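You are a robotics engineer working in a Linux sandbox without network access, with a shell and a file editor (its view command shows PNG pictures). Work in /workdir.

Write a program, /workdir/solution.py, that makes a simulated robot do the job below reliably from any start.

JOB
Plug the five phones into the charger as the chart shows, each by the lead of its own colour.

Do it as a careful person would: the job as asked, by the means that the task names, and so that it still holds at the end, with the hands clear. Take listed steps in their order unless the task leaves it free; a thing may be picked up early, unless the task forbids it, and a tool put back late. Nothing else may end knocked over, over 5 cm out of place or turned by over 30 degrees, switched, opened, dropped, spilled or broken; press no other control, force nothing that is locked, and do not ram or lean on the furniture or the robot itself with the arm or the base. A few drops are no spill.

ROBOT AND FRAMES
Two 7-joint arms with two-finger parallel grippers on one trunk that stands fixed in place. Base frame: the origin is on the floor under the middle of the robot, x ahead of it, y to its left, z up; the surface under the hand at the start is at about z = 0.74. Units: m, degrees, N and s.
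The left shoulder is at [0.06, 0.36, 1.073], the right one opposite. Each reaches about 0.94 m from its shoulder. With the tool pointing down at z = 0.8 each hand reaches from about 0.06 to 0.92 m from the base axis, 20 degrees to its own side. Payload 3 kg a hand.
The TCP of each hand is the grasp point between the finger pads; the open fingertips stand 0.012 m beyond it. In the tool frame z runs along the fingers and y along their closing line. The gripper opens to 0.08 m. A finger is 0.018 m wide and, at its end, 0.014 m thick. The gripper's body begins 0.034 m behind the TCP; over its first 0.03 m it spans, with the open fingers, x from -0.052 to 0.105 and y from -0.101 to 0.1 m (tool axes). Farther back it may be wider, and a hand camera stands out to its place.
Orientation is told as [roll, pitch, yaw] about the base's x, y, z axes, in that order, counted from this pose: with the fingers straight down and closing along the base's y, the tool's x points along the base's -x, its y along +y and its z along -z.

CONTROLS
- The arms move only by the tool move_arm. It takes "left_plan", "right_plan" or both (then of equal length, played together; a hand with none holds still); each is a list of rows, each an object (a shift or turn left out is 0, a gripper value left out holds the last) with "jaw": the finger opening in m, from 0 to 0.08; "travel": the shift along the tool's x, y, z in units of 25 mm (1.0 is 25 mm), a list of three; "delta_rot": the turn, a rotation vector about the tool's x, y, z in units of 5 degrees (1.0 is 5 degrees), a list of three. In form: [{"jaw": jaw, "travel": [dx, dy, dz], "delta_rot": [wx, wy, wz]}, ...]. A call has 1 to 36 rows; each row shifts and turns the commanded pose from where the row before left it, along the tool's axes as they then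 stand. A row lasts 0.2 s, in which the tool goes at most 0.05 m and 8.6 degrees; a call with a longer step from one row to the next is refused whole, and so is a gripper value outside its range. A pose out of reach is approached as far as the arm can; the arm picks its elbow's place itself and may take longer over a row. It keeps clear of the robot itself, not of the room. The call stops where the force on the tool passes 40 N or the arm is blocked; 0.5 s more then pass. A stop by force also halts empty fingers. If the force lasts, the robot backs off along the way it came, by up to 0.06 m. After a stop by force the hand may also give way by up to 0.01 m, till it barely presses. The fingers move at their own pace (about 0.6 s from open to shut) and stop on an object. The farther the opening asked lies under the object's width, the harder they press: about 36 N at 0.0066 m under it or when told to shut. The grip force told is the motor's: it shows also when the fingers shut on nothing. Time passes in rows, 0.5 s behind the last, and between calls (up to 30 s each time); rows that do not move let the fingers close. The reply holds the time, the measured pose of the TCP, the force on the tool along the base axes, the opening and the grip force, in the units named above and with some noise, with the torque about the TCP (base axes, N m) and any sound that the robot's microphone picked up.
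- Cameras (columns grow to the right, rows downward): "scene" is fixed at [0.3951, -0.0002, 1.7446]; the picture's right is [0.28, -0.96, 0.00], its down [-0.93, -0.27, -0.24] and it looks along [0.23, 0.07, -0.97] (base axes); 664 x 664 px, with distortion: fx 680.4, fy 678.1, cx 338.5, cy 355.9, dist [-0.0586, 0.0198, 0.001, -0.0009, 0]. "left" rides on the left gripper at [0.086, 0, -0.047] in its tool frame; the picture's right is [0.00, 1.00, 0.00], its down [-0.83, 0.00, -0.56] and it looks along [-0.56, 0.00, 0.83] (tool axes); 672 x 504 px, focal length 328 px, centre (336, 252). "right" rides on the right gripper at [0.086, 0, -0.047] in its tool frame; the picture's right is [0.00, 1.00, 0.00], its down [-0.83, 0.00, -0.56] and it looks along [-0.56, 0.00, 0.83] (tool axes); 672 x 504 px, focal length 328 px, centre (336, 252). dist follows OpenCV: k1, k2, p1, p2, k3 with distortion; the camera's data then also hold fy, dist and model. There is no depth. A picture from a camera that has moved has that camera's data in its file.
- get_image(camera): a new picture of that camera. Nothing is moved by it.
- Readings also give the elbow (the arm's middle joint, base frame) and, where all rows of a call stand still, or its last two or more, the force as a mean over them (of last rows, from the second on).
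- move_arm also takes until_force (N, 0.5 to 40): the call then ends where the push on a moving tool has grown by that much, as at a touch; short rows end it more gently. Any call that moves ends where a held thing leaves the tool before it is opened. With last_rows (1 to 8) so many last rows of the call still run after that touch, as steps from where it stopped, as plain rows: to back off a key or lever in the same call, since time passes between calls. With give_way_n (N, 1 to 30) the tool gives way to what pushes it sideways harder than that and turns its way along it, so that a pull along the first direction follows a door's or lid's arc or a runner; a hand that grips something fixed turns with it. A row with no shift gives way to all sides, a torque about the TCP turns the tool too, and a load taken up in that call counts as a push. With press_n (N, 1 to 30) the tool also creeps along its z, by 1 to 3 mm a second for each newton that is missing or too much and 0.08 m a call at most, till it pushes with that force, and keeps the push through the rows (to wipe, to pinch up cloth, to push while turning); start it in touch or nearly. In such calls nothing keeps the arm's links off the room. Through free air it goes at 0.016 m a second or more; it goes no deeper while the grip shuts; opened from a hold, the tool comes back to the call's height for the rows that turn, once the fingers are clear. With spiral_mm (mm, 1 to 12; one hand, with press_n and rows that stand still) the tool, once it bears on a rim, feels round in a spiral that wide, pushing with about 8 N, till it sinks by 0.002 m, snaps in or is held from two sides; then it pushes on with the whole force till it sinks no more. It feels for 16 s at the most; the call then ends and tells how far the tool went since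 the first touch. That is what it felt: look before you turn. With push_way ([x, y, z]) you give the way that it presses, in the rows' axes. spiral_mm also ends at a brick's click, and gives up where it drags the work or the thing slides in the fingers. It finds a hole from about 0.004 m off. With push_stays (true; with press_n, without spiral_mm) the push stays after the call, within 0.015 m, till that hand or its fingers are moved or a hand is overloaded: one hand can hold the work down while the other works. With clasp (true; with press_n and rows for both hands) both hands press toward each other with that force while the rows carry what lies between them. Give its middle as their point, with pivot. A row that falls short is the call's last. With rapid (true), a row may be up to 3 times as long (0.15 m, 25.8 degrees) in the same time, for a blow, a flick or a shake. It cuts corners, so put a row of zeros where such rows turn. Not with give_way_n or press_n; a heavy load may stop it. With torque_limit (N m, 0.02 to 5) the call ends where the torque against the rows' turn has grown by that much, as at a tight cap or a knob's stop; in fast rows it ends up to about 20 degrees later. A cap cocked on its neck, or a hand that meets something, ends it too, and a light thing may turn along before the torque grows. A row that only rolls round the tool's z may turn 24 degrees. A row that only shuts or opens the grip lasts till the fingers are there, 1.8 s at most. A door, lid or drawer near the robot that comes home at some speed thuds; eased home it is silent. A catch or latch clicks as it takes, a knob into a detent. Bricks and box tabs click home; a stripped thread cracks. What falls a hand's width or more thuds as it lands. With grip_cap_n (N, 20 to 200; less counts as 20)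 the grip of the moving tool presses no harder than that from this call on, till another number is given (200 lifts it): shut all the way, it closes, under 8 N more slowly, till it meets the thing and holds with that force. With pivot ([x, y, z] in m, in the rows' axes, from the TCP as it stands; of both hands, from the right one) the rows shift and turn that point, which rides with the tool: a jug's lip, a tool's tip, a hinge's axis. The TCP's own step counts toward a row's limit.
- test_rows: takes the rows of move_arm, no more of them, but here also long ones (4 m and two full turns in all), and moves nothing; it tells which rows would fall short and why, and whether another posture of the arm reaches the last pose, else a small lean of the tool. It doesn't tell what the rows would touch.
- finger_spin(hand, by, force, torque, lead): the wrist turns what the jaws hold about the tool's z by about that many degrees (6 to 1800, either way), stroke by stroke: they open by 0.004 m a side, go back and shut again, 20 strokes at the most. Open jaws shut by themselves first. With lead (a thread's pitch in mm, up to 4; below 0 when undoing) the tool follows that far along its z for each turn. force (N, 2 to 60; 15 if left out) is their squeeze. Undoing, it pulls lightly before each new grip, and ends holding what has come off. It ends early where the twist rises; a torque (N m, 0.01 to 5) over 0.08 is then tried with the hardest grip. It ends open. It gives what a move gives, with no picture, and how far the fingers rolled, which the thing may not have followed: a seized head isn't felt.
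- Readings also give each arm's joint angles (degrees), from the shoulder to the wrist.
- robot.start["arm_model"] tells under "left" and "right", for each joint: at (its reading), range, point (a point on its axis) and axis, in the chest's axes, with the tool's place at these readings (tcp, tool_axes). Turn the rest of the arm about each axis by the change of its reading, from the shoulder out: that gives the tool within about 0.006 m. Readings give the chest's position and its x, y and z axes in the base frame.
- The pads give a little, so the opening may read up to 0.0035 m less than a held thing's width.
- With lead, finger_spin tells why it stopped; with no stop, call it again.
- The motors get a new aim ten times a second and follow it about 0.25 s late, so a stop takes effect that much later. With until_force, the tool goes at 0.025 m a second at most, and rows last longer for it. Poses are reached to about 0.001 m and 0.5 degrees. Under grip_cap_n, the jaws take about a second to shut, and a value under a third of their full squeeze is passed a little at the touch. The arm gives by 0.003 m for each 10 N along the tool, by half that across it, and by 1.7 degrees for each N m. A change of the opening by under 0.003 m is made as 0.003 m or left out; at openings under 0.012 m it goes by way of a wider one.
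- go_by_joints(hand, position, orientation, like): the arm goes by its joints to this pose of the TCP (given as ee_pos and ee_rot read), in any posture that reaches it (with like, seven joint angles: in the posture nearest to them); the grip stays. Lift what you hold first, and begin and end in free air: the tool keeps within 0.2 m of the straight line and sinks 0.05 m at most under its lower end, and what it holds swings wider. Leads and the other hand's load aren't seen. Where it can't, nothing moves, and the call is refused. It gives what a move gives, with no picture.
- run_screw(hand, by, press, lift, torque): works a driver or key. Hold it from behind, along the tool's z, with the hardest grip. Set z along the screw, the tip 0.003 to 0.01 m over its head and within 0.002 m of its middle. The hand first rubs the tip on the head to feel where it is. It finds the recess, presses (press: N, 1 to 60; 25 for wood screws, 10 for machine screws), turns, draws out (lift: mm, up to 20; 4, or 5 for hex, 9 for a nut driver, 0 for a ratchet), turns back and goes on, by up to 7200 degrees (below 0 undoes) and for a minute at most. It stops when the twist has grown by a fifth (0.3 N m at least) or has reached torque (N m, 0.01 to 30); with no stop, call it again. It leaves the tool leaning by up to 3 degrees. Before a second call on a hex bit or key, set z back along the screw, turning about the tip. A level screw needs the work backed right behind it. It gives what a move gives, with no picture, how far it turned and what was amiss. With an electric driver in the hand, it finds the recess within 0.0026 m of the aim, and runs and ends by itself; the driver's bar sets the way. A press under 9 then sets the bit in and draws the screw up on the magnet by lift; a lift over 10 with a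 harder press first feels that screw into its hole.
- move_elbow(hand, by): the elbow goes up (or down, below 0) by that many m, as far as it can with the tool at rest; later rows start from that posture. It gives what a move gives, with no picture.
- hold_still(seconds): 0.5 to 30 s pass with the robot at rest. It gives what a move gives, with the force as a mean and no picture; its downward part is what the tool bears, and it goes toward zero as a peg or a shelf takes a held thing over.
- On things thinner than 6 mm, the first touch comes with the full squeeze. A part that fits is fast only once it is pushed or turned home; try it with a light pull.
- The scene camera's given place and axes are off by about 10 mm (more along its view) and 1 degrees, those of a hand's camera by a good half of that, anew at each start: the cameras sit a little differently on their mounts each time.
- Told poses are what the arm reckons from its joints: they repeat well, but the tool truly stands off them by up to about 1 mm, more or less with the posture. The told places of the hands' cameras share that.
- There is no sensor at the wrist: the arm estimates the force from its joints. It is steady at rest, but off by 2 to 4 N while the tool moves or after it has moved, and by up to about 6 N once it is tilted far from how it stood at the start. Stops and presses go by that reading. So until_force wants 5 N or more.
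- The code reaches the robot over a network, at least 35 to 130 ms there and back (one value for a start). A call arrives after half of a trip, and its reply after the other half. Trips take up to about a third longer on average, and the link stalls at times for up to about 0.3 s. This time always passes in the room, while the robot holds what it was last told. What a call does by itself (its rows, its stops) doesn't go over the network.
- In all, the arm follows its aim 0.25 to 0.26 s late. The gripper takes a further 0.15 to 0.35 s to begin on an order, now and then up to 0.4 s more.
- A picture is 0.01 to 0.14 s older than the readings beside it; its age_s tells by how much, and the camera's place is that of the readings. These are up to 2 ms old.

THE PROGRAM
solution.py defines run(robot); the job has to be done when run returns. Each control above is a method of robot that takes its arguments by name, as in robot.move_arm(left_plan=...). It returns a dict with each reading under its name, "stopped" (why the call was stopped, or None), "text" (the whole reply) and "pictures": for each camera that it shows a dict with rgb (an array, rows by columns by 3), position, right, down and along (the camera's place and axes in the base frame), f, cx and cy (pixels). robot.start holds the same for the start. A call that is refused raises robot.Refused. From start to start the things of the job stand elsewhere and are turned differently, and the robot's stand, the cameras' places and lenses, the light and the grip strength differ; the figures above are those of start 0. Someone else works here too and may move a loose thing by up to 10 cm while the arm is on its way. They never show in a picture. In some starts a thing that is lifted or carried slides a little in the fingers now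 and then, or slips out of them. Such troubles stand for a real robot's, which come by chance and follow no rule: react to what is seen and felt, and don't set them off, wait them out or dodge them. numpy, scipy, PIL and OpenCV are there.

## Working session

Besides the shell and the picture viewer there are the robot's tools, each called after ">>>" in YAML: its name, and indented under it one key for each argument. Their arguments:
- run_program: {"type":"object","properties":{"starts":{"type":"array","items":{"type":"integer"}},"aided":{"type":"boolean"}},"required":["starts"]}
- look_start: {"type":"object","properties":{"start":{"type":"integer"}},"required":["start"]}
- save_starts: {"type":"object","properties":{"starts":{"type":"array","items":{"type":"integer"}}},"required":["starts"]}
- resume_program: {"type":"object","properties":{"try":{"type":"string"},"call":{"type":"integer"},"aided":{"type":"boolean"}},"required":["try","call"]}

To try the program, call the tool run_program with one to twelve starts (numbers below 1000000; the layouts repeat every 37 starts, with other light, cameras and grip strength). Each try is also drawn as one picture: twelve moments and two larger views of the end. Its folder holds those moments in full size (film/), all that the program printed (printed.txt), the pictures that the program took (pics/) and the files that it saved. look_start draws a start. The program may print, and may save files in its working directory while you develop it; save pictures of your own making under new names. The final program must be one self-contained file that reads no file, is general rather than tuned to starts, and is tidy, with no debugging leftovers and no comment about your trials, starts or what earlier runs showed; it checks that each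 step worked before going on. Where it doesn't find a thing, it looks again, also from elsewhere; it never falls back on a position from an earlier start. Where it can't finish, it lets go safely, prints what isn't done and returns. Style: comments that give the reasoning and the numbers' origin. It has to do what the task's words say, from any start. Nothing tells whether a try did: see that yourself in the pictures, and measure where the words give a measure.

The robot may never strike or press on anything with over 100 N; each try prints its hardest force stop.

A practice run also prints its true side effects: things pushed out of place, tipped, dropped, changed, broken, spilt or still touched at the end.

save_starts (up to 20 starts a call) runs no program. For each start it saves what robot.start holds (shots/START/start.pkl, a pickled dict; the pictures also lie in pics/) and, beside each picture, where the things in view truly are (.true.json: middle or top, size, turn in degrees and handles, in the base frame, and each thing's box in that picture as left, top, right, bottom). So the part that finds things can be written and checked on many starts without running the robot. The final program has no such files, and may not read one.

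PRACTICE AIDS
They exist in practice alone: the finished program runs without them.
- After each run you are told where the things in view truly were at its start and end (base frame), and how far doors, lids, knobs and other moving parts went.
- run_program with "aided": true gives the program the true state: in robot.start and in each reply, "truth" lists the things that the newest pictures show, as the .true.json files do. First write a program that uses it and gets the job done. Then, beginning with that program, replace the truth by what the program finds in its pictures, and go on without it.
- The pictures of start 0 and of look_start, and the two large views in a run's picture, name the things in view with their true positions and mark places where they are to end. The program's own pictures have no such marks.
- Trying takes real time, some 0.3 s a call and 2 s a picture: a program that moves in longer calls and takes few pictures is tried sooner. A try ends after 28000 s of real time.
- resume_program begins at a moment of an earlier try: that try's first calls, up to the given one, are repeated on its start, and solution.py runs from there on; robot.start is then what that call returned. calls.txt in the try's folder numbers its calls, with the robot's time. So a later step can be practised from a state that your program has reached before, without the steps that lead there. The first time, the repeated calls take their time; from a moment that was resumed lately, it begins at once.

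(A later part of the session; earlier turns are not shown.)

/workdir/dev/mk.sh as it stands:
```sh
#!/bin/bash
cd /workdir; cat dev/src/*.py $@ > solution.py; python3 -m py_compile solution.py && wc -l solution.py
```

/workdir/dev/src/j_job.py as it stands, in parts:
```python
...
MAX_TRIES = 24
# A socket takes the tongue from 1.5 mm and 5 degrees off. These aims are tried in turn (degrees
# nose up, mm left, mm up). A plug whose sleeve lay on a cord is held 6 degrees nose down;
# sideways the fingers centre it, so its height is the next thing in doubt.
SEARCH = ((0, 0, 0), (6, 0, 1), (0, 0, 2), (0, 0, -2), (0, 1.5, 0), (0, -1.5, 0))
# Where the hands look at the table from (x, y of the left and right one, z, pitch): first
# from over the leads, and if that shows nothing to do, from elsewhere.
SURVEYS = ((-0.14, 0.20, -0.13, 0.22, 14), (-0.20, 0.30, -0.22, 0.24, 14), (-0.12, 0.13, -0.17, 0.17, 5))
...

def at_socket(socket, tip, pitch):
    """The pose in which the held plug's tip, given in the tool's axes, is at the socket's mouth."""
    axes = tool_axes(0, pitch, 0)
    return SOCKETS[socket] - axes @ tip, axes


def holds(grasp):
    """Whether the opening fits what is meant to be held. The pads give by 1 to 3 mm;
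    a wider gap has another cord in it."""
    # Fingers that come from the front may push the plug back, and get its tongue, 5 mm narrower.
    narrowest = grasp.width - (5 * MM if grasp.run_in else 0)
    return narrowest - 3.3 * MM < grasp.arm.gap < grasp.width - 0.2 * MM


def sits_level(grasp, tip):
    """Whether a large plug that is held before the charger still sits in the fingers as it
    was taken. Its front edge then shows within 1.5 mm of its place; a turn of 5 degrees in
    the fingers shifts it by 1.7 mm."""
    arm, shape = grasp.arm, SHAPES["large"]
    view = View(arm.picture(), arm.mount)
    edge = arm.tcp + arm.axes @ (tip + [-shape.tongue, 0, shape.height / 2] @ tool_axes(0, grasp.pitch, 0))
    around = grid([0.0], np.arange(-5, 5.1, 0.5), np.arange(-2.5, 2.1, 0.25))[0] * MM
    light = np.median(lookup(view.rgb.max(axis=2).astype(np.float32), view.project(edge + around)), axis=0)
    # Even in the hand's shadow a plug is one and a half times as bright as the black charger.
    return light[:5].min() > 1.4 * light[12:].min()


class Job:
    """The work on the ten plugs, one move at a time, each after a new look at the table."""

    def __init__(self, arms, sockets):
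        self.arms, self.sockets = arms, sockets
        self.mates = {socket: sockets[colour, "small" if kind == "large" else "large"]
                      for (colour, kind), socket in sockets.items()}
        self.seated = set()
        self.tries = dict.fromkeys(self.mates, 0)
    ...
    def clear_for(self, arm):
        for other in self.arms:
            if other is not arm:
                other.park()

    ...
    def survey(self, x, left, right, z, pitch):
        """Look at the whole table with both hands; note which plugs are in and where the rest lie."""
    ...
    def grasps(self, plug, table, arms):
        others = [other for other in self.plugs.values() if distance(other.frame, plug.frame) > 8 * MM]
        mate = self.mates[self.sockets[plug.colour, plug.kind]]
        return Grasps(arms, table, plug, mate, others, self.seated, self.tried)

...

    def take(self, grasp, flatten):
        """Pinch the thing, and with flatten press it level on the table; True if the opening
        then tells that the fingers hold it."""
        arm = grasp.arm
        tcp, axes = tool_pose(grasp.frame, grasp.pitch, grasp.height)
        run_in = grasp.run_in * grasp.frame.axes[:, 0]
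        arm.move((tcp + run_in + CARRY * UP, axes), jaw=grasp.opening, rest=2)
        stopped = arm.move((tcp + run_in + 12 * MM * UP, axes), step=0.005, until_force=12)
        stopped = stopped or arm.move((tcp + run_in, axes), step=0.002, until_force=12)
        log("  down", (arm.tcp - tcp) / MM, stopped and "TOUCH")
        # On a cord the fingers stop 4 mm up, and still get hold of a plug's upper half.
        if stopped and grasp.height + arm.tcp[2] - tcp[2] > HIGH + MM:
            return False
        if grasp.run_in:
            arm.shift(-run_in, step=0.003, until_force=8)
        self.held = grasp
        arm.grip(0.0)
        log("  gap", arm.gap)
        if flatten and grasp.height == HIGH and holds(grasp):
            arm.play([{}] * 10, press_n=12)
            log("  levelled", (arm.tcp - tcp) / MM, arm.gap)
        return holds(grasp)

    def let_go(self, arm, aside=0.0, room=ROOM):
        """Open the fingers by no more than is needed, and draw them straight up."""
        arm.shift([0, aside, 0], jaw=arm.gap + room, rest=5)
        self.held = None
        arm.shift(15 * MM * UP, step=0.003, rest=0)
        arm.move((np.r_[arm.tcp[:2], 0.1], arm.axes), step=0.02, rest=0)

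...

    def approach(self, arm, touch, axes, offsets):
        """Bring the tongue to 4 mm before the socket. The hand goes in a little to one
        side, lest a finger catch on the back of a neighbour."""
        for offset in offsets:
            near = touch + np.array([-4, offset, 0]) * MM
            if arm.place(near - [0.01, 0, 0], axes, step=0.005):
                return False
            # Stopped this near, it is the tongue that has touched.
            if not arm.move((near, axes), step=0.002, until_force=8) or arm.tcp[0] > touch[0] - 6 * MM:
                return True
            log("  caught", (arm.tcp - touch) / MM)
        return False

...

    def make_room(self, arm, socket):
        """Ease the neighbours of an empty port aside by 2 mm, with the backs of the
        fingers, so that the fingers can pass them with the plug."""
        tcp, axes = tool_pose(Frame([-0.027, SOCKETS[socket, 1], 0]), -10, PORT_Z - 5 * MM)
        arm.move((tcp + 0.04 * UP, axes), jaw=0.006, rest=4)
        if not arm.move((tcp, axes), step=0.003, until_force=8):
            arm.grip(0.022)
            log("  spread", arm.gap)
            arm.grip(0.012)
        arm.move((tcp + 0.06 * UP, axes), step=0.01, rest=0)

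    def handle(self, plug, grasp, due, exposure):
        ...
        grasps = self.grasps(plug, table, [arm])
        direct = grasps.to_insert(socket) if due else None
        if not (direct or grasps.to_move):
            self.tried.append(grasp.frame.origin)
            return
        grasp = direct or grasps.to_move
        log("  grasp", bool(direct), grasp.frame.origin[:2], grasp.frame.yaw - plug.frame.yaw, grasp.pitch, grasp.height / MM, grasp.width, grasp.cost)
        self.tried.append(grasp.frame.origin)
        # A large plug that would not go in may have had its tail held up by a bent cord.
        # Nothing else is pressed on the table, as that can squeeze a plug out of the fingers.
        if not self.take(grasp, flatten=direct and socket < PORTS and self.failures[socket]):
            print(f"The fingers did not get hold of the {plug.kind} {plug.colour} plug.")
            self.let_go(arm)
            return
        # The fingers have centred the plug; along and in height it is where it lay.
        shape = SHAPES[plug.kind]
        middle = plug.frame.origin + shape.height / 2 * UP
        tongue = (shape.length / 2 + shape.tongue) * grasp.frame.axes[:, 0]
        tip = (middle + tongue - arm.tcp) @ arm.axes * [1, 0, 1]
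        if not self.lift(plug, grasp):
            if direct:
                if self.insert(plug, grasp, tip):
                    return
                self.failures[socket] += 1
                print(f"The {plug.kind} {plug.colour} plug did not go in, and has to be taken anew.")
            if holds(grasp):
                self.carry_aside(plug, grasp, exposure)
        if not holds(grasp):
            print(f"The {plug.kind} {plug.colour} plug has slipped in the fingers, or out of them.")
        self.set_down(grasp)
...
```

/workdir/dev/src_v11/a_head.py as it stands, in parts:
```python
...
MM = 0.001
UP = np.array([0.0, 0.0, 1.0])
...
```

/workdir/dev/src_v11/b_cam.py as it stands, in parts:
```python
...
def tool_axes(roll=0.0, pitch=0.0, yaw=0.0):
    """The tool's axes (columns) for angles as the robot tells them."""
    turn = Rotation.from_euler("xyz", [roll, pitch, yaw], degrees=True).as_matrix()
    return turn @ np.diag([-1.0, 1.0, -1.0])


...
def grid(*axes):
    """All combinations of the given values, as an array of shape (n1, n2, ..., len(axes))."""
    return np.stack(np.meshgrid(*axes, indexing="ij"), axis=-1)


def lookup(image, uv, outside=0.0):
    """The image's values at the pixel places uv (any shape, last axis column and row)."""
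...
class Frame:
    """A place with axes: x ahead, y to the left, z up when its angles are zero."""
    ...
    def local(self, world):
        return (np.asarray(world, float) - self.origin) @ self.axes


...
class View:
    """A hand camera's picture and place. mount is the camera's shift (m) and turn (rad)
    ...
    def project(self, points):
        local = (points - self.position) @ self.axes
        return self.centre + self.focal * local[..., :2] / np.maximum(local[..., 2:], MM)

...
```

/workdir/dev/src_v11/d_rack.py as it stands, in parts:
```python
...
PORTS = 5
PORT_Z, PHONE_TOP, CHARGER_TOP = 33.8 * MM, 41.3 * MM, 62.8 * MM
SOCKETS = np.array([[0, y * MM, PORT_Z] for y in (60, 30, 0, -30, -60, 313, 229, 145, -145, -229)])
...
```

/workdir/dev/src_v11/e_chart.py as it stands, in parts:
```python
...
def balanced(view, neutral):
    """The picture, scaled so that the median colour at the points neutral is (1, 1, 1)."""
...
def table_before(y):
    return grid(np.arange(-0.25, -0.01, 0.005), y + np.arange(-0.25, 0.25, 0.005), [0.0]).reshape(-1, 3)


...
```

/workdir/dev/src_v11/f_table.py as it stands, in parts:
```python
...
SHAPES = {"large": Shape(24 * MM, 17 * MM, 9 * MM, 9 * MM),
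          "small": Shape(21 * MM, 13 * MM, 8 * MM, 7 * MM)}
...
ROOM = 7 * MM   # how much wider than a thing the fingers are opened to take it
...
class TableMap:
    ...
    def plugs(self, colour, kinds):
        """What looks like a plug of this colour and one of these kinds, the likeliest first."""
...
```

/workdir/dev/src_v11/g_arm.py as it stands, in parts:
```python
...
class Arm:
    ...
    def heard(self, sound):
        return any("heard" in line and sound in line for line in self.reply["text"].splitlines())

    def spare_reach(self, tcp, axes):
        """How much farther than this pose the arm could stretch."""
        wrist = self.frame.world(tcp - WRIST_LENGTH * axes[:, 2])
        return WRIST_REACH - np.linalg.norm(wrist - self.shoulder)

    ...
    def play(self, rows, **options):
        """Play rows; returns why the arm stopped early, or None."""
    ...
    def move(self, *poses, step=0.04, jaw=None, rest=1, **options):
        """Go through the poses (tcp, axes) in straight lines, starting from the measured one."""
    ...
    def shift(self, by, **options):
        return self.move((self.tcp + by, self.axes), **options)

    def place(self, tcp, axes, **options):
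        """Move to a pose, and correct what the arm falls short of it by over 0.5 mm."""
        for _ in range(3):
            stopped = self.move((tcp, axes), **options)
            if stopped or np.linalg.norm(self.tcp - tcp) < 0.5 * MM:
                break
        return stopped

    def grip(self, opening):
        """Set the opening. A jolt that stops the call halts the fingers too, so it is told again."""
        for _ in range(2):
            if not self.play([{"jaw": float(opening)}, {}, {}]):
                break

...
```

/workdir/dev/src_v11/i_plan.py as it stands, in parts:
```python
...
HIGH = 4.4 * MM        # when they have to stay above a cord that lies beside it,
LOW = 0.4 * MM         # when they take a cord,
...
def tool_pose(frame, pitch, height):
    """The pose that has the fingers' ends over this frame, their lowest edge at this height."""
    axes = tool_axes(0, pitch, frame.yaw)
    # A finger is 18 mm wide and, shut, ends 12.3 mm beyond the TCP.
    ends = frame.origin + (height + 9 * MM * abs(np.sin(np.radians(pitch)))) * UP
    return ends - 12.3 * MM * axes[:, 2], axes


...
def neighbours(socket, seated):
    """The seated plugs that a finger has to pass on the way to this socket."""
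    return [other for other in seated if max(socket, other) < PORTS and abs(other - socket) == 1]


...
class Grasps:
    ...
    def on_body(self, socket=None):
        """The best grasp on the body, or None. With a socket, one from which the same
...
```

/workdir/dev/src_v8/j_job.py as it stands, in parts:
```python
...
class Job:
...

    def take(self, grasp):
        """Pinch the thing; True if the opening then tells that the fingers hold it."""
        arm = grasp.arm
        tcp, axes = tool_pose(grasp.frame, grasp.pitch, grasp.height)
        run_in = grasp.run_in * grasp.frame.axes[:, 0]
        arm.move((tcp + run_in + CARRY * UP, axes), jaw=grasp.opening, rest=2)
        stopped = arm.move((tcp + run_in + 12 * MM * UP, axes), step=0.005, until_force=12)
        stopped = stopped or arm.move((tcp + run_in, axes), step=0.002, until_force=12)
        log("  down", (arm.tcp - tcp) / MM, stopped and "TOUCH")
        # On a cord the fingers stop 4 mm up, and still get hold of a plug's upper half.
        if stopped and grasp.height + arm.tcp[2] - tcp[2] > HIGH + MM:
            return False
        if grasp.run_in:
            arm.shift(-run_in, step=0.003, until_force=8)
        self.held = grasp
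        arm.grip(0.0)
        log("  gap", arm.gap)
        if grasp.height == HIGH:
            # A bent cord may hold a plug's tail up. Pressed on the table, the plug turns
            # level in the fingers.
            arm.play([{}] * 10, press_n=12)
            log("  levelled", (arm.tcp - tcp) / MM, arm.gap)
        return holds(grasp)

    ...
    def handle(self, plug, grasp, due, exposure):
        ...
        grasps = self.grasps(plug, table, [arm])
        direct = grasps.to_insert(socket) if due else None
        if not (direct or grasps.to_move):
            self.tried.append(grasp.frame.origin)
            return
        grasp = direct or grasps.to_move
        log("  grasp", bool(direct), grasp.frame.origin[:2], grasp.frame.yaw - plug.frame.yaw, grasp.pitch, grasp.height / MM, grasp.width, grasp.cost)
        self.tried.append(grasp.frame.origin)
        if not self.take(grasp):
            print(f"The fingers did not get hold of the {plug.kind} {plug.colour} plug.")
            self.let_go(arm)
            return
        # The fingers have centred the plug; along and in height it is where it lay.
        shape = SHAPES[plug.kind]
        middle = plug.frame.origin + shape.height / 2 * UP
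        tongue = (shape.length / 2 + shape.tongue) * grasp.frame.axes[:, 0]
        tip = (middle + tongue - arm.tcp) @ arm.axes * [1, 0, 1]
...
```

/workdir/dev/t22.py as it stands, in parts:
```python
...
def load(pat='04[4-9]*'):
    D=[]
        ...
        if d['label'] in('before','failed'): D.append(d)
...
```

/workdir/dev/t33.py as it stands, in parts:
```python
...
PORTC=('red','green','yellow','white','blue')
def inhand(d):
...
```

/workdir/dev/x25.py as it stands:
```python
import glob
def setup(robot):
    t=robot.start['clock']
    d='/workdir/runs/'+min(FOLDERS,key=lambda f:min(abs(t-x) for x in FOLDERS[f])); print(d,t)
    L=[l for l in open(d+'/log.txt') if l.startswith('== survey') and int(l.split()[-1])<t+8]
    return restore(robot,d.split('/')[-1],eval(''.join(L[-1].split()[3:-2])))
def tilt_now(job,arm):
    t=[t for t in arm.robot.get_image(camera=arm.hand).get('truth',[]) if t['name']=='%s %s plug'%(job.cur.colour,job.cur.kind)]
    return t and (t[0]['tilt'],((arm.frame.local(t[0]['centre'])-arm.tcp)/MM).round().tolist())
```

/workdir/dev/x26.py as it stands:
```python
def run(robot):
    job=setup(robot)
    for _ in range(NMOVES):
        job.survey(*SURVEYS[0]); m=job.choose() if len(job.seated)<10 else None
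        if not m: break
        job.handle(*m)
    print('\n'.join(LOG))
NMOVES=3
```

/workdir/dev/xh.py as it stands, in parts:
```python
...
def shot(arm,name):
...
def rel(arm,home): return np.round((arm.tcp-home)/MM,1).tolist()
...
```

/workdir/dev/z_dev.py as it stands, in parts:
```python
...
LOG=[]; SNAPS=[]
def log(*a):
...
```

View /workdir/v/a.png

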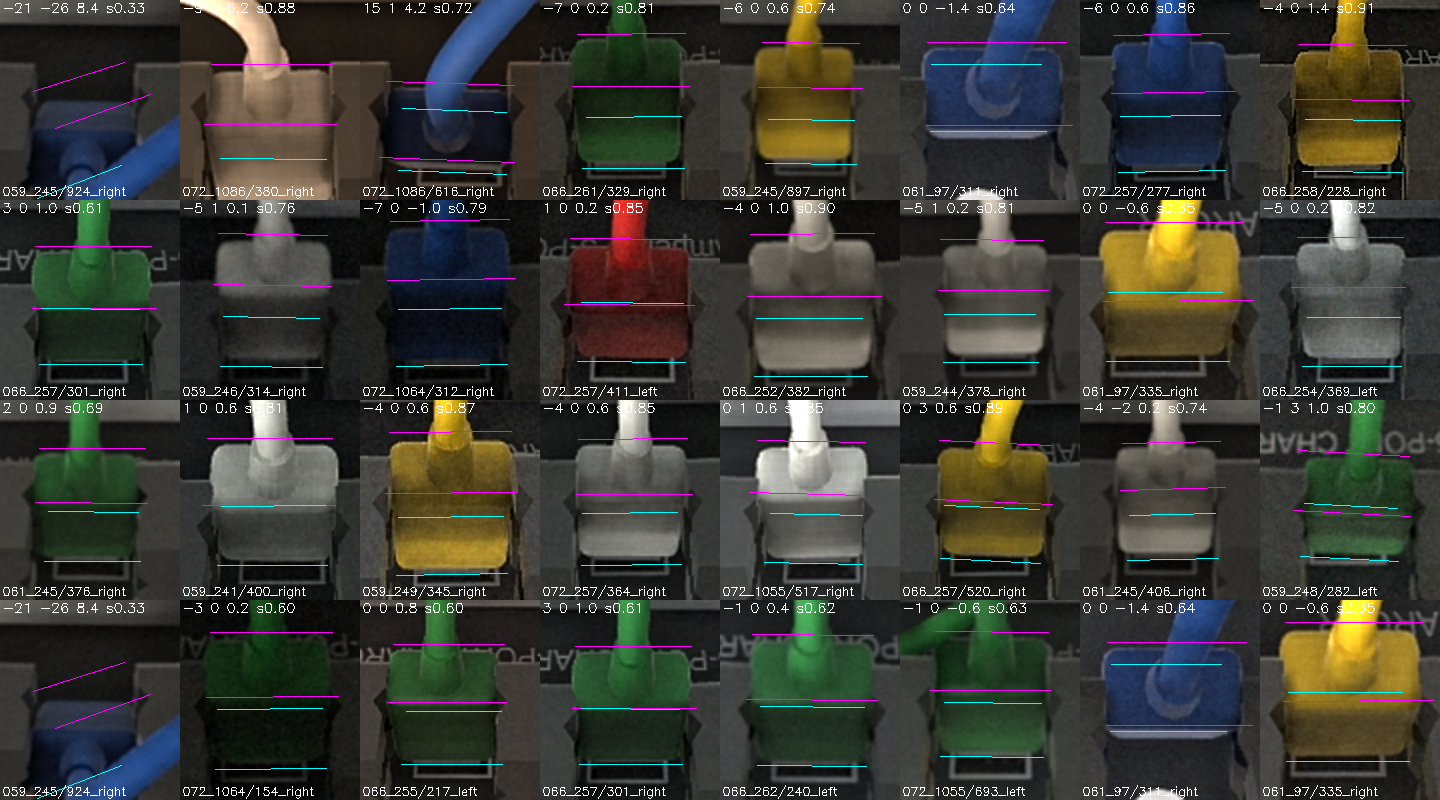

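```bash
cd /workdir; python3 - <<'EOF'
p='dev/src/j_job.py'; s=open(p).read()
a=s.index("# A socket takes the tongue from"); b=s.index("# Where the hands look at the table")
s=s[:a]+'''# A socket takes the tongue from 1.5 mm and 5 degrees off. These aims are tried in turn (degrees
# nose up, mm left, mm up). A plug whose sleeve lay on a cord is held 6 degrees nose down;
# sideways the fingers centre it, so its height is the next thing in doubt.
SEARCH = ((0, 0, 0), (6, 0, 1), (0, 0, 2), (0, 0, -2), (0, 1.5, 0), (0, -1.5, 0))
'''+s[b:]
a=s.index("def at_socket("); b=s.index("def holds(")
s=s[:a]+s[b:]
a=s.index("def sits_level("); b=s.index("class Job:")
s=s[:a]+s[b:]
a=s.index("    def approach("); b=s.index("    def make_room(")
s=s[:a]+'''    def approach(self, arm, socket, hold):
        """Bring the tongue to 4 mm before the socket. The hand goes in a little to one
        side, lest a finger catch on the back of a neighbour."""
        touch, axes = at_socket(socket, hold)
        away = self.away(socket)
        for offset in [3 * away, 5 * away] if away else [0, 1, -1]:
            near = touch + np.array([-4, offset, 0]) * MM
            if arm.place(near - [0.01, 0, 0], axes, step=0.005):
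                return False
            # Stopped this near, it is the tongue that has touched.
            if not arm.move((near, axes), step=0.002, until_force=8) or arm.tcp[0] > touch[0] - 6 * MM:
                return True
            log("  caught", (arm.tcp - touch) / MM)
        return False

    def away(self, socket):
        """The sign of the y that leads away from a port's only neighbour; else 0."""
        return sum(other - socket for other in neighbours(socket, self.seated))

    def push_home(self, plug, grasp, taken):
        """Push straight till the plug snaps in; if it stands on the rim, aim a little otherwise."""
        arm, socket = grasp.arm, self.sockets[plug.colour, plug.kind]
        hold, aims = taken, iter(SEARCH)
        for _ in SEARCH:
            # A large plug may have lain tilted, or have tipped in the fingers. As the light
            # may be at fault if that does not help, every fourth try does without the picture.
            looks = plug.kind == "large" and self.failures[socket] % 4 < 3
            seen = seen_hold(arm, plug.colour, taken) if looks else hold
            if not (seen and holds(grasp)):
                log("  VETO")
                break
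            if differ(seen, hold):
                hold, aims = seen, iter(SEARCH)
                if not (can_push(arm, socket, hold) and self.approach(arm, socket, hold)):
                    log("  CANNOT")
                    break
            tilt, y, z = next(aims)
            touch, axes = at_socket(socket, hold._replace(axes=Frame([0, 0, 0], pitch=-tilt).axes @ hold.axes))
            aim = touch + np.array([0, y + 0.7 * self.away(socket), z]) * MM
            arm.move((aim - [4 * MM, 0, 0], axes), step=0.001, rest=2)
            # The catch takes 16 N, and a finger may rub on a neighbour. The arm gives 1 mm for
            # 4.5 N and stops late, which even at this pace adds 6 N to the limit.
            arm.move((aim + [0.019, 0, 0], axes), step=0.001, rest=0, until_force=25)
            log("  pushed", tilt, y, z, (arm.tcp - touch) / MM, arm.heard("snap"))
            if arm.heard("snap") and not arm.heard("pop"):
                return True
            # A tongue is 9 mm long at most; gone farther without a snap, the plug has slid in the fingers.
            slid = arm.tcp[0] - touch[0] > 10 * MM
            arm.move((np.r_[aim[0] - 4 * MM, arm.tcp[1:]], axes), step=0.003)
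            if slid:
                break
        return False

    def insert(self, plug, grasp, hold):
        """Carry the lifted plug to its socket and push it home; True if it snapped in."""
        arm, socket = grasp.arm, self.sockets[plug.colour, plug.kind]
        touch, axes = at_socket(socket, hold)
        above = np.array([touch[0] - 0.014, touch[1], max(arm.tcp[2], touch[2] + 0.015)])
        if arm.move((above, axes), step=0.02):
            return False
        if self.approach(arm, socket, hold) and self.push_home(plug, grasp, hold):
            self.seated.add(socket)
            self.let_go(arm, MM * self.away(socket), 3 * MM if neighbours(socket, self.seated) else ROOM)
            return True
        arm.move((np.r_[above[0], arm.tcp[1:]], arm.axes), (above, axes), step=0.005)
        return False

'''+s[b:]
s=s.replace('''        # A large plug that would not go in may have had its tail held up by a bent cord.
        # Nothing else is pressed on the table, as that can squeeze a plug out of the fingers.
        if not self.take(grasp, flatten=direct and socket < PORTS and self.failures[socket]):''','''        if not self.take(grasp):''')
s=s.replace('''    def take(self, grasp, flatten):
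        """Pinch the thing, and with flatten press it level on the table; True if the opening
        then tells that the fingers hold it."""''','''    def take(self, grasp):
        """Pinch the thing; True if the opening then tells that the fingers hold it."""''')
s=s.replace('''        if flatten and grasp.height == HIGH and holds(grasp):
            arm.play([{}] * 10, press_n=12)
            log("  levelled", (arm.tcp - tcp) / MM, arm.gap)
''','')
s=s.replace('''        tip = (middle + tongue - arm.tcp) @ arm.axes * [1, 0, 1]
''','''        hold = Hold((middle + tongue - arm.tcp) @ arm.axes * [1, 0, 1], tool_axes(0, grasp.pitch, 0))
''').replace("self.insert(plug, grasp, tip)","self.insert(plug, grasp, hold)")
open(p,'w').write(s)
open('dev/src/i_then_hold.py','w').write('''

# ---------------------------------------------------------------- a plug in the fingers

# tip: the end of the plug's tongue in the tool's axes; axes: the tool's axes with which
# the plug is level and points into the rack.
Hold = namedtuple("Hold", "tip axes")
# Weights of red, green and blue that bring a lead out against the black charger.
PAINTS = {"red": (2, -1, -1), "yellow": (1, 1, -2), "green": (-1, 2, -1), "blue": (-1, -1, 2),
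          "white": (1, 1, 1)}
EDGE = 1.0   # mm, the radius of a plug's edges


def at_socket(socket, hold):
    """The pose in which the held plug's tip is at the socket's mouth."""
    return SOCKETS[socket] - hold.axes @ hold.tip, hold.axes


def differ(hold, other):
    """Whether two holds differ by more than a picture errs: 1.3 mm or 4 degrees."""
    turn = Rotation.from_matrix(hold.axes.T @ other.axes).magnitude()
    return np.linalg.norm(hold.tip - other.tip) > 1.3 * MM or np.degrees(turn) > 4


def can_push(arm, socket, hold):
    """Whether the hand can get to where this hold has the plug home."""
    tcp, axes = at_socket(socket, hold)
    tcp = tcp + [0.01, 0, 0]
    roll, pitch, _ = Rotation.from_matrix(axes @ tool_axes()).as_euler("xyz", degrees=True)
    log("  wants", roll, pitch)
    return abs(roll) < 13 and -38 < pitch < 12 and arm.spare_reach(tcp, axes) > 0


def seen_hold(arm, colour, flat):
    """How a large plug sits in the fingers, from its upper and lower outline against the
    charger; None if that is not made out. flat is the hold if it lay flat when it was taken."""
    shape, view = SHAPES["large"], View(arm.picture(), arm.mount)
    ahead = np.array([shape.length / 2 + shape.tongue, 0, 0])

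    def pixels(points):
        """Of points that are given in mm from the middle of the flat plug."""
        return view.project(arm.tcp + (flat.tip + (points * MM - ahead) @ flat.axes) @ arm.axes.T)

    paint = balanced(view, table_before(view.position[1])) @ np.float32(PAINTS[colour])
    # This takes away the pale rim of the port, which is 3 px thick.
    paint = cv2.morphologyEx(paint, cv2.MORPH_OPEN, np.ones((5, 1)))
    # The outline is looked for between the sleeve and the body's rounded corners.
    beside = np.array([-6, -5, -4, 4, 5, 6])
    dark, bright = np.percentile(lookup(paint, pixels(grid([0], beside, np.arange(-11, 16)))), [10, 75])
    mask = np.clip((paint - dark) / max(0.75 * (bright - dark), 0.01), 0, 1).astype(np.float32)
    # Each pose is a roll, a pitch (nose down) and a height.
    poses = grid(np.arange(-30, 31, 3), np.arange(-24, 40, 1.5), np.arange(-5, 10, 0.4)).reshape(-1, 3)
    turns = Rotation.from_euler("xy", poses[:, :2], degrees=True).as_matrix()
    x, z = shape.length / 2 / MM - EDGE, shape.height / 2 / MM - EDGE
    edges = grid([-x, x], beside, [-z, z]).transpose(0, 2, 1, 3).reshape(4, -1, 3)
    uv = pixels(np.einsum("nij,abj->nabi", turns, edges) + poses[:, 2, None, None, None] * UP)
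    down = pixels(UP) - pixels(0 * UP)
    # Seen from behind, nose up and nose down look alike; the lesser tilt is the likelier.
    scores = -0.02 * (np.maximum(poses[:, 1] - 8, 0) / 15) ** 2
    for sign in (-1, 1):
        outmost = np.take_along_axis(uv, (sign * uv[..., 1:]).argmax(axis=1)[:, None], 1)[:, 0]
        for off in (-1, -0.4, 0.4, 1):
            scores -= np.sign(off) * lookup(mask, outmost + sign * (EDGE + off) * down).mean(axis=1) / 4
    # A plug in the deepest shadow scores 0.6.
    if scores.max() < 0.5:
        return None
    near = (scores > scores.max() - 0.015) & (abs(poses[:, 1] - poses[scores.argmax(), 1]) < 6)
    roll, pitch, height = poses[near].mean(axis=0)
    log("  seen", roll, pitch, height - 21 * np.sin(np.radians(pitch)), scores.max())
    turn = Rotation.from_euler("xy", [roll, pitch], degrees=True).as_matrix()
    return Hold(flat.tip + (turn @ ahead - ahead + height * MM * UP) @ flat.axes, turn.T @ flat.axes)
''')
EOF
ls dev/src; cd dev; cat > t35.py <<'EOF'
from t33 import *
import builtins
OUT=[]
builtins.log=lambda *a: OUT.append(a[1:])
D=pickle.load(open('/tmp/inhand.pkl','rb'))
class A:
    def __init__(s,x): s.x=x; s.mount=x['mount']; s.tcp=x['pic']['tcp']; s.axes=x['pic']['tool_axes']
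    def picture(s): return s.x['pic']
def est(x):
    a=A(x); flat=Hold((np.array([-0.004,a.tcp[1],PORT_Z])-a.tcp)@a.axes,a.axes); OUT.clear()
    h=seen_hold(a,PORTC[x['socket']],flat); return (*OUT[0],differ(h,flat)) if h else (99,99,99,0,1)
if __name__=='__main__':
    F=[x for x in D if x['only']]; E=np.array([est(x) for x in F])
    for s in range(5):
        k=np.array([x['socket']==s for x in F]); print(PORTC[s],k.sum(),*[n+str(np.percentile(E[k,i],[0,10,50,90,100]).round(1 if n!='score' else 2)) for i,n in enumerate(('roll','pitch','tip','score'))],E[k,4].sum())
    for x,e in zip(F,E):
        if e[4]: print(x['name'],PORTC[x['socket']],e.round(2))
EOF
time python3 t35.py
```

```text
a_head.py
b_cam.py
c_pads.py
d_rack.py
e_chart.py
f_table.py
g_arm.py
h_setup.py
i_plan.py
i_then_hold.py
j_job.py
red 37 roll[0. 0. 0. 0. 3.] pitch[-1.5 -0.8  0.   0.8  3. ] tip[-0.9 -0.6 -0.1  0.6  1. ] score[0.65 0.76 0.85 0.89 0.91] 0.0
green 39 roll[-1.5  0.   0.   0.   3. ] pitch[-5.2  0.   0.   1.7  4.5] tip[-0.9 -0.7  0.2  1.   2.1] score[0.6  0.64 0.75 0.88 0.92] 2.0
yellow 41 roll[-1.5  0.   0.   0.   3. ] pitch[-4.5 -1.5  0.   1.5 18.8] tip[-10.4  -0.7   0.    1.3   2.2] score[0.65 0.73 0.85 0.9  0.92] 5.0
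white 33 roll[-1.5  0.   0.   0.8  3. ] pitch[-9.  -2.4 -0.8  0.   3. ] tip[-1.  -0.5  0.7  1.5  9.5] score[0.65 0.75 0.87 0.9  0.91] 5.0
blue 37 roll[-1.5  0.   0.   0.3 99. ] pitch[-4.5 -1.5  0.   2.1 99. ] tip[-2.4 -0.7  0.2  1.  99. ] score[0.   0.67 0.8  0.91 0.92] 5.0
059_start245/897_right yellow [ 0.   -4.5   2.25  0.75  1.  ]
059_start245/924_right blue [99. 99. 99.  0.  1.]
059_start247/260_right white [ 0.   -1.5   1.55  0.88  1.  ]
059_start248/368_right white [ 1.5  -1.5   1.55  0.85  1.  ]
059_start249/345_right yellow [ 0.   -1.5   1.55  0.88  1.  ]
061_start97/311_right blue [ 0.75  3.   -2.4   0.63  1.  ]
061_start97/335_right yellow [  0.    18.75 -10.35   0.7    1.  ]
066_start252/382_right white [ 0.   -3.    2.1   0.89  1.  ]
066_start257/301_right green [ 0.    4.5  -0.65  0.61  1.  ]
066_start258/228_right yellow [ 0.   -2.25  2.22  0.9   1.  ]
066_start261/329_right green [ 0.   -5.25  2.12  0.85  1.  ]
072_start1055/664_right yellow [0.   0.   1.4  0.86 1.  ]
072_start1064/312_right blue [ 0.   -4.5   1.05  0.73  1.  ]
072_start1086/380_right white [-1.5  -9.    9.49  0.85  1.  ]
072_start1086/411_right white [0.   0.   1.8  0.88 1.  ]
072_start1086/616_right blue [ 0.   16.5  -1.76  0.72  1.  ]
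072_start257/277_right blue [ 0.   -3.    1.7   0.88  1.  ]
real	0m31.614s
user	0m30.162s
sys	0m2.218s
```

```bash
cd /workdir; python3 - <<'EOF'
p='dev/src/i_then_hold.py'; s=open(p).read()
s=s.replace('''    # Seen from behind, nose up and nose down look alike; the lesser tilt is the likelier.
    scores = -0.02 * (np.maximum(poses[:, 1] - 8, 0) / 15) ** 2
''','''    # Seen from straight behind, nose up and nose down look alike. The likelier one has the
    # tongue where it can have lain: at most 2.5 mm lower than that of a flat plug.
    scores = 0.01 * np.clip(poses[:, 2] + turns[:, 2] @ ahead / MM + 2.5, -8, 0)
''')
open(p,'w').write(s)
EOF
cd dev; python3 t35.py | grep -v "0.   -\|1.5 " ; cd ..; cat > dev/x32.py <<'EOF'

FOLDERS={'072_start1086':[747,840,1120],'059_start245':[0]}
def T(arm,job):
    t=[t for t in arm.robot.get_image(camera=arm.hand).get('truth',[]) if t['name']=='%s %s plug'%(job.cur.colour,job.cur.kind)]
    if not t: return None
    t=t[0]; return 'tilt %s yaw %s ft %s rel %s'%(t['tilt']-90,t['yaw']+90,np.round(1e3*(np.array(t['foot_top_z'])-0.74)),((arm.frame.local(t['centre'])-arm.tcp)/MM).round(1).tolist())
_look,_push=Job.look_closely,Job.push_home
def look_closely(self,arm,plug,around):
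    r=_look(self,arm,plug,around); self.cur=r[0]; log('  table',T(arm,self)); return r
def push_home(self,plug,g,taken):
    log('  before',T(g.arm,self)); r=_push(self,plug,g,taken); log('  after',T(g.arm,self)); return r
Job.look_closely,Job.push_home=look_closely,push_home
EOF
grep "== survey" runs/072_start1086/log.txt | sed -n '14,24p' | awk '{print $3,$NF}' | tr '\n' ';'; awk '$2>740 && $2<756 || $2>1100 && $2<1200 && /get_image/' runs/072_start1086/calls.txt | cut -c1-60; dev/mk.sh dev/z_dev.py dev/xh.py dev/x25.py dev/x32.py dev/x26.py
```

```text
059_start245/924_right blue [99. 99. 99.  0.  1.]
061_start97/311_right blue [ 0.75  3.   -2.4   0.63  1.  ]
061_start97/335_right yellow [ 0.    3.   -1.7   0.66  1.  ]
066_start257/301_right green [ 0.    4.5  -0.65  0.61  1.  ]
072_start1055/664_right yellow [0.   0.   1.4  0.86 1.  ]
072_start1086/411_right white [0.   0.   1.8  0.88 1.  ]
072_start1086/616_right blue [ 0.   16.5  -1.76  0.73  1.  ]
13 585;14 640;15 691;16 753;17 846;18 910;19 1003;20 1060;21 1124;22 1187;23 1282;397 740.3 s move_arm
398 743.4 s move_arm
399 745.4 s move_arm
400 747.1 s move_arm
401 748.5 s move_arm
402 750.4 s move_arm
403 750.5 s get_image
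404 753.6 s move_arm
405 753.8 s get_image
595 1104.5 s get_image
603 1121.1 s get_image
605 1124.3 s get_image
613 1141.1 s get_image
626 1162.0 s get_image
630 1167.9 s get_image
638 1184.1 s get_image
640 1187.3 s get_image
1804 solution.py
```

>>> resume_program:
  try: "072_start1086"
  call: 401
  aided: true

```text
start 1086: the program ran to its end; ended at 808 s after 37 calls; force stops 0; side effects: none; picture: runs/073_start1086/film.png
truly, at the start (base frame, m): red charging lead middle [0.589, 0.154, 0.742]; red small plug middle [0.722, 0.18, 0.744], turned -92.0 degrees; red large plug middle [0.72, 0.116, 0.744], turned -92.0 degrees; yellow charging lead middle [0.472, -0.078, 0.742]; yellow small plug middle [0.564, 0.022, 0.744], turned -56.0 degrees; yellow large plug middle [0.6, -0.031, 0.744], turned -56.0 degrees; green charging lead middle [0.523, -0.174, 0.743]; green small plug middle [0.626, -0.086, 0.744], turned -61.0 degrees; green large plug middle [0.654, -0.143, 0.744], turned -67.0 degrees; blue charging lead middle [0.517, -0.249, 0.743]; blue small plug middle [0.645, -0.295, 0.744], turned -97.0 degrees; blue large plug middle [0.651, -0.232, 0.744], turned -94.0 degrees; white charging lead middle [0.595, -0.334, 0.742]; white small plug middle [0.692, -0.326, 0.744], turned -109.0 degrees; white large plug middle [0.714, -0.265, 0.744], turned -109.0 degrees; boxed battery middle [0.649, 0.36, 0.748], turned -90.0 degrees
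truly, at the end (base frame, m): red charging lead middle [0.61, 0.031, 0.757]; red small plug middle [0.726, 0.157, 0.774], turned -90.0 degrees; red large plug middle [0.726, -0.096, 0.774], turned -91.0 degrees; yellow charging lead middle [0.607, -0.04, 0.757]; yellow small plug middle [0.726, 0.073, 0.774], turned -90.0 degrees; yellow large plug middle [0.726, -0.156, 0.774], turned -93.0 degrees; green charging lead middle [0.609, -0.11, 0.755]; green small plug middle [0.726, -0.011, 0.774], turned -90.0 degrees; green large plug middle [0.726, -0.127, 0.774], turned -86.0 degrees; blue charging lead middle [0.608, -0.232, 0.753]; blue small plug middle [0.726, -0.301, 0.774], turned -90.0 degrees; blue large plug middle [0.726, -0.216, 0.774], turned -89.0 degrees; white charging lead middle [0.62, -0.318, 0.756]; white small plug middle [0.726, -0.385, 0.774], turned -90.0 degrees; white large plug middle [0.726, -0.185, 0.774], turned -95.0 degrees; boxed battery middle [0.649, 0.36, 0.748], turned -90.0 degrees
truly, parts that move: brown box right front ear turns from 90 (shut) to 0 (open) degrees: -0 at the start, -0 to -0 on the way, -0 at the end
/workdir/runs/072_start1086 748.5
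== survey 0 [0, 1, 2, 3, 5, 6, 7, 8, 9] t 752
  spread 0.0212
  near large [-0.108 -0.019] -9.25 0.95 pitch 15
  table tilt -15 yaw -10.0 ft [-2. 15.] rel [-30.7, 8.3, -109.2]
  grasp True [-0.117 -0.017] 0.0 -10 4.4 0.017 0.1
  down [-0.142  0.103  0.225] None
  gap 0.016
  before tilt -14 yaw 0.0 ft [27. 44.] rel [15.4, -0.1, -11.3]
  seen 0.0 12.75 -1.63 0.81
  wants 0.0 -22.75
  pushed 0 0 0 [ 9.44 -0.15 -0.1 ] True
  after tilt 0 yaw 0.0 ft [29. 39.] rel [17.7, 0.3, -7.0]
== survey 1 [0, 1, 2, 3, 4, 5, 6, 7, 8, 9] t 807
```

>>> resume_program:
  try: "072_start1086"
  call: 601
  aided: true

```text
start 1086: the program ran to its end; ended at 1184 s after 39 calls; force stops 0; side effects: none; picture: runs/074_start1086/film.png
truly, at the start (base frame, m): red charging lead middle [0.589, 0.154, 0.742]; red small plug middle [0.722, 0.18, 0.744], turned -92.0 degrees; red large plug middle [0.72, 0.116, 0.744], turned -92.0 degrees; yellow charging lead middle [0.472, -0.078, 0.742]; yellow small plug middle [0.564, 0.022, 0.744], turned -56.0 degrees; yellow large plug middle [0.6, -0.031, 0.744], turned -56.0 degrees; green charging lead middle [0.523, -0.174, 0.743]; green small plug middle [0.626, -0.086, 0.744], turned -61.0 degrees; green large plug middle [0.654, -0.143, 0.744], turned -67.0 degrees; blue charging lead middle [0.517, -0.249, 0.743]; blue small plug middle [0.645, -0.295, 0.744], turned -97.0 degrees; blue large plug middle [0.651, -0.232, 0.744], turned -94.0 degrees; white charging lead middle [0.595, -0.334, 0.742]; white small plug middle [0.692, -0.326, 0.744], turned -109.0 degrees; white large plug middle [0.714, -0.265, 0.744], turned -109.0 degrees; boxed battery middle [0.649, 0.36, 0.748], turned -90.0 degrees
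truly, at the end (base frame, m): red charging lead middle [0.61, 0.031, 0.757]; red small plug middle [0.726, 0.157, 0.774], turned -90.0 degrees; red large plug middle [0.726, -0.096, 0.774], turned -91.0 degrees; yellow charging lead middle [0.606, -0.039, 0.756]; yellow small plug middle [0.726, 0.073, 0.774], turned -90.0 degrees; yellow large plug middle [0.726, -0.156, 0.774], turned -93.0 degrees; green charging lead middle [0.606, -0.105, 0.754]; green small plug middle [0.726, -0.011, 0.774], turned -90.0 degrees; green large plug middle [0.726, -0.127, 0.774], turned -86.0 degrees; blue charging lead middle [0.613, -0.226, 0.752]; blue small plug middle [0.726, -0.301, 0.774], turned -90.0 degrees; blue large plug middle [0.726, -0.216, 0.774], turned -89.0 degrees; white charging lead middle [0.622, -0.317, 0.757]; white small plug middle [0.726, -0.385, 0.774], turned -90.0 degrees; white large plug middle [0.724, -0.184, 0.774], turned -97.0 degrees; boxed battery middle [0.649, 0.36, 0.748], turned -90.0 degrees
truly, parts that move: brown box right front ear turns from 90 (shut) to 0 (open) degrees: -0 at the start, -0 to -0 on the way, -0 at the end
/workdir/runs/072_start1086 1121.4
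== survey 0 [0, 1, 2, 3, 5, 6, 7, 8, 9] t 1125
  spread 0.022
  near large [-0.105 -0.051] -17.75 0.94 pitch 15
  table tilt -19 yaw -19.0 ft [-3. 17.] rel [-30.0, 11.7, -107.6]
  grasp True [-0.113 -0.049] 0.0 -10 4.4 0.017 0.1
  down [ 0.13 -0.75  0.53] None
  gap 0.0164
  before tilt -19 yaw -1.0 ft [26. 47.] rel [14.2, -0.1, -10.2]
  seen 3.0 18.0 -2.29 0.74
  wants -3.4 -27.96
  pushed 0 0 0 [10.14 -0.17 -0.04] True
  after tilt 0 yaw 0.0 ft [29. 39.] rel [16.1, 0.0, -5.2]
== survey 1 [0, 1, 2, 3, 4, 5, 6, 7, 8, 9] t 1183
```

```bash
cd /workdir; python3 dev/lg.py -q runs/059_start245 | tr '|' '\n' | cut -c1-170 | tail -32; grep "== survey" runs/059_start245/log.txt | awk '{print $3,$NF}' | tr '\n' ';'; echo; grep "== survey" runs/066_start257/log.txt | awk '{print $3,$NF}' | tr '\n' ';'; ls runs | grep 245; cat runs/060_start245/printed.txt | cut -c1-200
```

```text
 #20 bL -88,51,10 R WAIT MOVEcord@-117,55 p0 c1.8 gap3.1 ->-158,99,2 [carried [-0.155  0.264] None] 
 #21 gL -64,84,-1 R cord MOVEcord@-223,117 p0 c1.4 gap2.5 ->-224,147,-36 [carried [0.274 0.016] None] 
 #22 gL -78,86,1 R [spread 0.022] MOVE p-10 high c1.9 ->-113,31,-25 [carried [ 0.591 -0.377] None] 
 #23 gL -108,28,-28 R [spread 0.0214] D p-10 high OK11 
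 #24 bL -124,108,59 R [spread 0.0214] nearl0.77 MOVE p-10 high c2.0 gap18.0 
 #25 bL -129,110,58 R [spread 0.022] nearl0.76 MOVE p-10 high c0.6 gap17.4 
 #26 bL -131,108,59 R [spread 0.0211] nearl0.78 MOVE p-10 high c2.1 gap8.4 
 #27 bL -126,117,68 R [spread 0.022] MOVE p-10 high c1.2 gap17.7 
 #28 bL -126,117,69 R [spread 0.022] MOVE p-10 high c2.2 gap18.0 
 #29 bL -126,118,69 R [spread 0.0214] MOVE p-10 high c2.9 gap17.7 
 #30 bL -126,116,69 R cord nearl0.74 MOVEcord@-188,84 p0 c1.1 gap2.8 ->-153,18,87 [carried [-0.081  0.552] None] 
 #31 bL -129,109,90 R [spread 0.0217] MOVEcord@-176,61 p0 c0.9 gap2.8 ->-174,1,82 [carried [-0.248  0.533] None] [POP] [not plugged green large] 
 #32 gL -188,-44,-59 R [POP] [spread 0.0217] D p-10 high OK12 [not plugged yellow large] 
 #33 yL -20,-8,-27 L cord MOVEcord@-85,64 p0 c4.1 gap2.8 ->-134,121,-41 [carried [-0.585  0.032] None] 
 #34 yL -37,49,-14 R cord MOVEcord@-202,92 p0 c5.3 gap3.1 ->-199,167,-62 [carried [-0.61 -0.17] None] 
 #35 yL -44,49,-18 R cord MOVEcord@-218,142 p0 c2.1 gap2.5 ->-185,192,-37 [carried [0.292 0.365] None] 
 #36 yL -47,42,-27 R cord MOVEcord@-112,127 p0 c1.1 gap2.8 ->-186,139,-59 [carried [-0.359  0.487] None] 
 #37 yL -110,64,-17 R [spread 0.0201] MOVE p-10 high ->-113,41,-21 [carried [-0.259 -0.047] None] 
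 #38 yL -112,38,-24 R cord MOVEcord@-149,66 p0 c0.7 gap2.5 ->-147,96,-64 [carried [-0.098  0.261] None] 
 #39 yL -114,62,-36 R cord MOVEcord@-136,77 p0 c0.6 gap2.2 ->-162,93,-42 [carried [0.348 0.305] None] 
 #40 yL -142,71,-50 R [spread 0.0201] D p-10 high OK13 
 #41 bL -147,161,110 R D p-10 high c0.2 [VETO] ->-108,-4,25 [carried [-0.51 -0.6 ] None] 
 #42 bL -92,1,-39 R [spread 0.0217] nearl0.74 D p-10 high gap18.0 
 #43 bL -87,0,-40 R [spread 0.0223] nearl0.77 D p-10 high c0.3 gap18.0 
 #44 bL -87,0,-41 R [spread 0.0214] nearl0.77 D p-10 high c1.3 gap18.0 
 #45 bL -85,-1,-40 R [spread 0.022] nearl0.78 MOVE p-10 high c0.2 gap18.3 
 #46 bL -82,1,-42 R [spread 0.0211] nearl0.77 MOVEcord@-120,18 p0 c1.0 gap2.8 ->-110,62,68 [carried [-0.069  0.135] None] 
 #47 bL -76,38,-2 R cord nearl0.62 MOVEcord@-200,22 p0 c1.5 gap2.5 ->-202,-38,57 [carried [0.325 0.119] None] 
 #48 bL -86,35,7 R [spread 0.0217] nearl0.72 MOVE p-10 high c2.0 ->-133,0,1 [carried [-0.265  0.166] None] 
 #49 
 #50 
 #51
0 72;1 109;2 147;3 187;4 230;5 265;6 307;7 341;8 383;9 420;10 471;11 503;12 541;13 576;14 611;15 643;16 686;17 731;18 756;19 781;20 806;21 839;22 869;23 914;24 965;25 1000;26 1037;27 1072;28 1109;29 1145;30 1181;31 1214;32 1257;33 1307;34 1335;35 1371;36 1403;37 1437;38 1480;39 1510;40 1541;41 1590;42 1647;43 1683;44 1719;45 1756;46 1792;47 1836;48 1867;49 1910;50 1913;51 1917;
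0 73;1 115;2 158;3 193;4 234;5 266;6 307;7 342;8 383;9 419;10 461;11 503;12 556;13 608;14 640;15 679;16 718;17 755;18 788;19 813;20 842;21 894;22 944;23 1100;059_start245
060_start245
061_start245
/workdir/runs/059_start245 541.6
table tilt 73 yaw -106.0 ft [-3. 23.] rel [-32.0, 9.0, -104.0]
(-10, 0.0044, np.float64(-6.400000000000006), 0.017, 0.024, 0.3, np.float64(0.1796052631578947), 0.0)
== 6.5 4.4 16.5 [0.9, 0.7, 0.1] tilt 73 yaw -107.0 ft [-3. 22.] rel [16.0, -0.0, -10.0]
 light 0.0186 6.7 tilt 77 yaw -106.0 ft [-2. 22.] rel [15.0, -2.0, -10.0]
 down [0.4, 0.9, -1.3] [-2, 0, 4] False 0.0186 6.2 tilt 82 yaw -103.0 ft [-1. 20.] rel [16.0, -2.0, -9.0]
 shut 0.018 tilt 84 yaw -102.0 ft [-1. 20.] rel [16.0, -3.0, -8.0]
 open tilt 79 yaw -107.0 ft [-2. 22.] rel [17.0, -1.0, -8.0]
== 6.0 1.2 16.5 [0.1, 0.3, 0.9] tilt 90 yaw -92.0 ft [0. 9.] rel [22.0, 5.0, -16.0]
 light 0.0161 0.4 tilt 90 yaw -97.0 ft [0. 9.] rel [23.0, 1.0, -16.0]
 down [0.2, 0.7, 0.2] [0, 1, 15] False 0.0161 0.3 tilt 91 yaw -97.0 ft [0. 9.] rel [22.0, 1.0, -15.0]
 shut 0.0 tilt 90 yaw -105.0 ft [0. 9.] rel [24.0, -4.0, -15.0]
 open tilt 90 yaw -110.0 ft [ 0. 10.] rel [25.0, 5.0, -15.0]
== 6.0 1.2 15 [-0.4, -1.0, 0.9] tilt 95 yaw -91.0 ft [ 0. 18.] rel [30.0, 19.0, -11.0]
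 light 0.0152 0.4 tilt 99 yaw -88.0 ft [ 0. 21.] rel [30.0, 15.0, -9.0]
 down [0.0, -0.3, -2.8] [0, -2, 7] False 0.0149 0.1 tilt 104 yaw -88.0 ft [ 0. 19.] rel [29.0, 17.0, -6.0]
 shut 0.0 tilt 100 yaw -93.0 ft [ 0. 15.] rel [29.0, 7.0, -9.0]
 open tilt 99 yaw -95.0 ft [ 0. 15.] rel [31.0, 19.0, -9.0]
== 4.4 1.2 16 [-0.4, -0.0, -0.1] tilt 96 yaw -91.0 ft [ 0. 13.] rel [32.0, 20.0, -12.0]
 light 0.0161 0.4 tilt 97 yaw -88.0 ft [ 0. 14.] rel [32.0, 17.0, -11.0]
 down [-0.4, 0.3, -1.4] [0, -2, 6] False 0.0158 0.1 tilt 101 yaw -89.0 ft [ 0. 15.] rel [32.0, 18.0, -8.0]
 shut 0.0 tilt 101 yaw -91.0 ft [ 0. 15.] rel [31.0, 8.0, -8.0]
 open tilt 98 yaw -103.0 ft [ 0. 14.] rel [32.0, 15.0, -10.0]
```

```bash
cd /workdir; awk '$2>668 && $2<682' runs/066_start257/calls.txt | cut -c1-60; cat > dev/x33.py <<'EOF'

FOLDERS={'066_start257':[0]}
KEY=('yellow','large'); ROLLS=(0,15,-15,22,-22)
def rolled_pose(frame,pitch,roll,opening):
    turn=Rotation.from_rotvec(roll*frame.axes[:,0],degrees=True).as_matrix()
    tcp,axes=tool_pose(frame,pitch,0.0)
    height=max(HIGH,LOW+(opening/2+14*MM)*abs(np.sin(np.radians(roll))))
    return frame.origin+turn@(tcp-frame.origin)+height*UP, turn@axes
def run(robot):
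    job=setup(robot); job.survey(*SURVEYS[0])
    plug=job.plugs[KEY]; socket=job.sockets[KEY]
    g=job.grasps(plug,job.table,job.arms).on_body(socket); arm=g.arm; job.clear_for(arm)
    for roll in ROLLS:
        plug,table=job.look_closely(arm,plug,g.frame); shot(arm,'near%d'%roll)
        g=job.grasps(plug,table,[arm]).on_body(socket)
        tcp,axes=rolled_pose(g.frame,g.pitch,roll,g.opening)
        arm.move((tcp+0.03*UP,axes),jaw=g.opening,rest=2); st=arm.move((tcp,axes),step=0.002,until_force=12)
        arm.grip(0); log('== roll',roll,rel(arm,tcp),bool(st),'gap',arm.gap,T(arm,job)); shot(arm,'shut%d'%roll)
        arm.shift(0.008*UP,step=0.004); log('  lifted',arm.gap,T(arm,job)); arm.shift(-0.008*UP,step=0.004)
        job.let_go(arm)
    print('\n'.join(LOG))
EOF
dev/mk.sh dev/z_dev.py dev/xh.py dev/x25.py dev/x32.py dev/x33.py
```

```text
355 671.5 s move_arm
356 674.1 s move_arm
357 676.0 s move_arm
358 677.0 s move_arm
359 679.0 s move_arm
360 679.1 s get_image
361 681.8 s move_arm
362 681.9 s get_image
1817 solution.py
```

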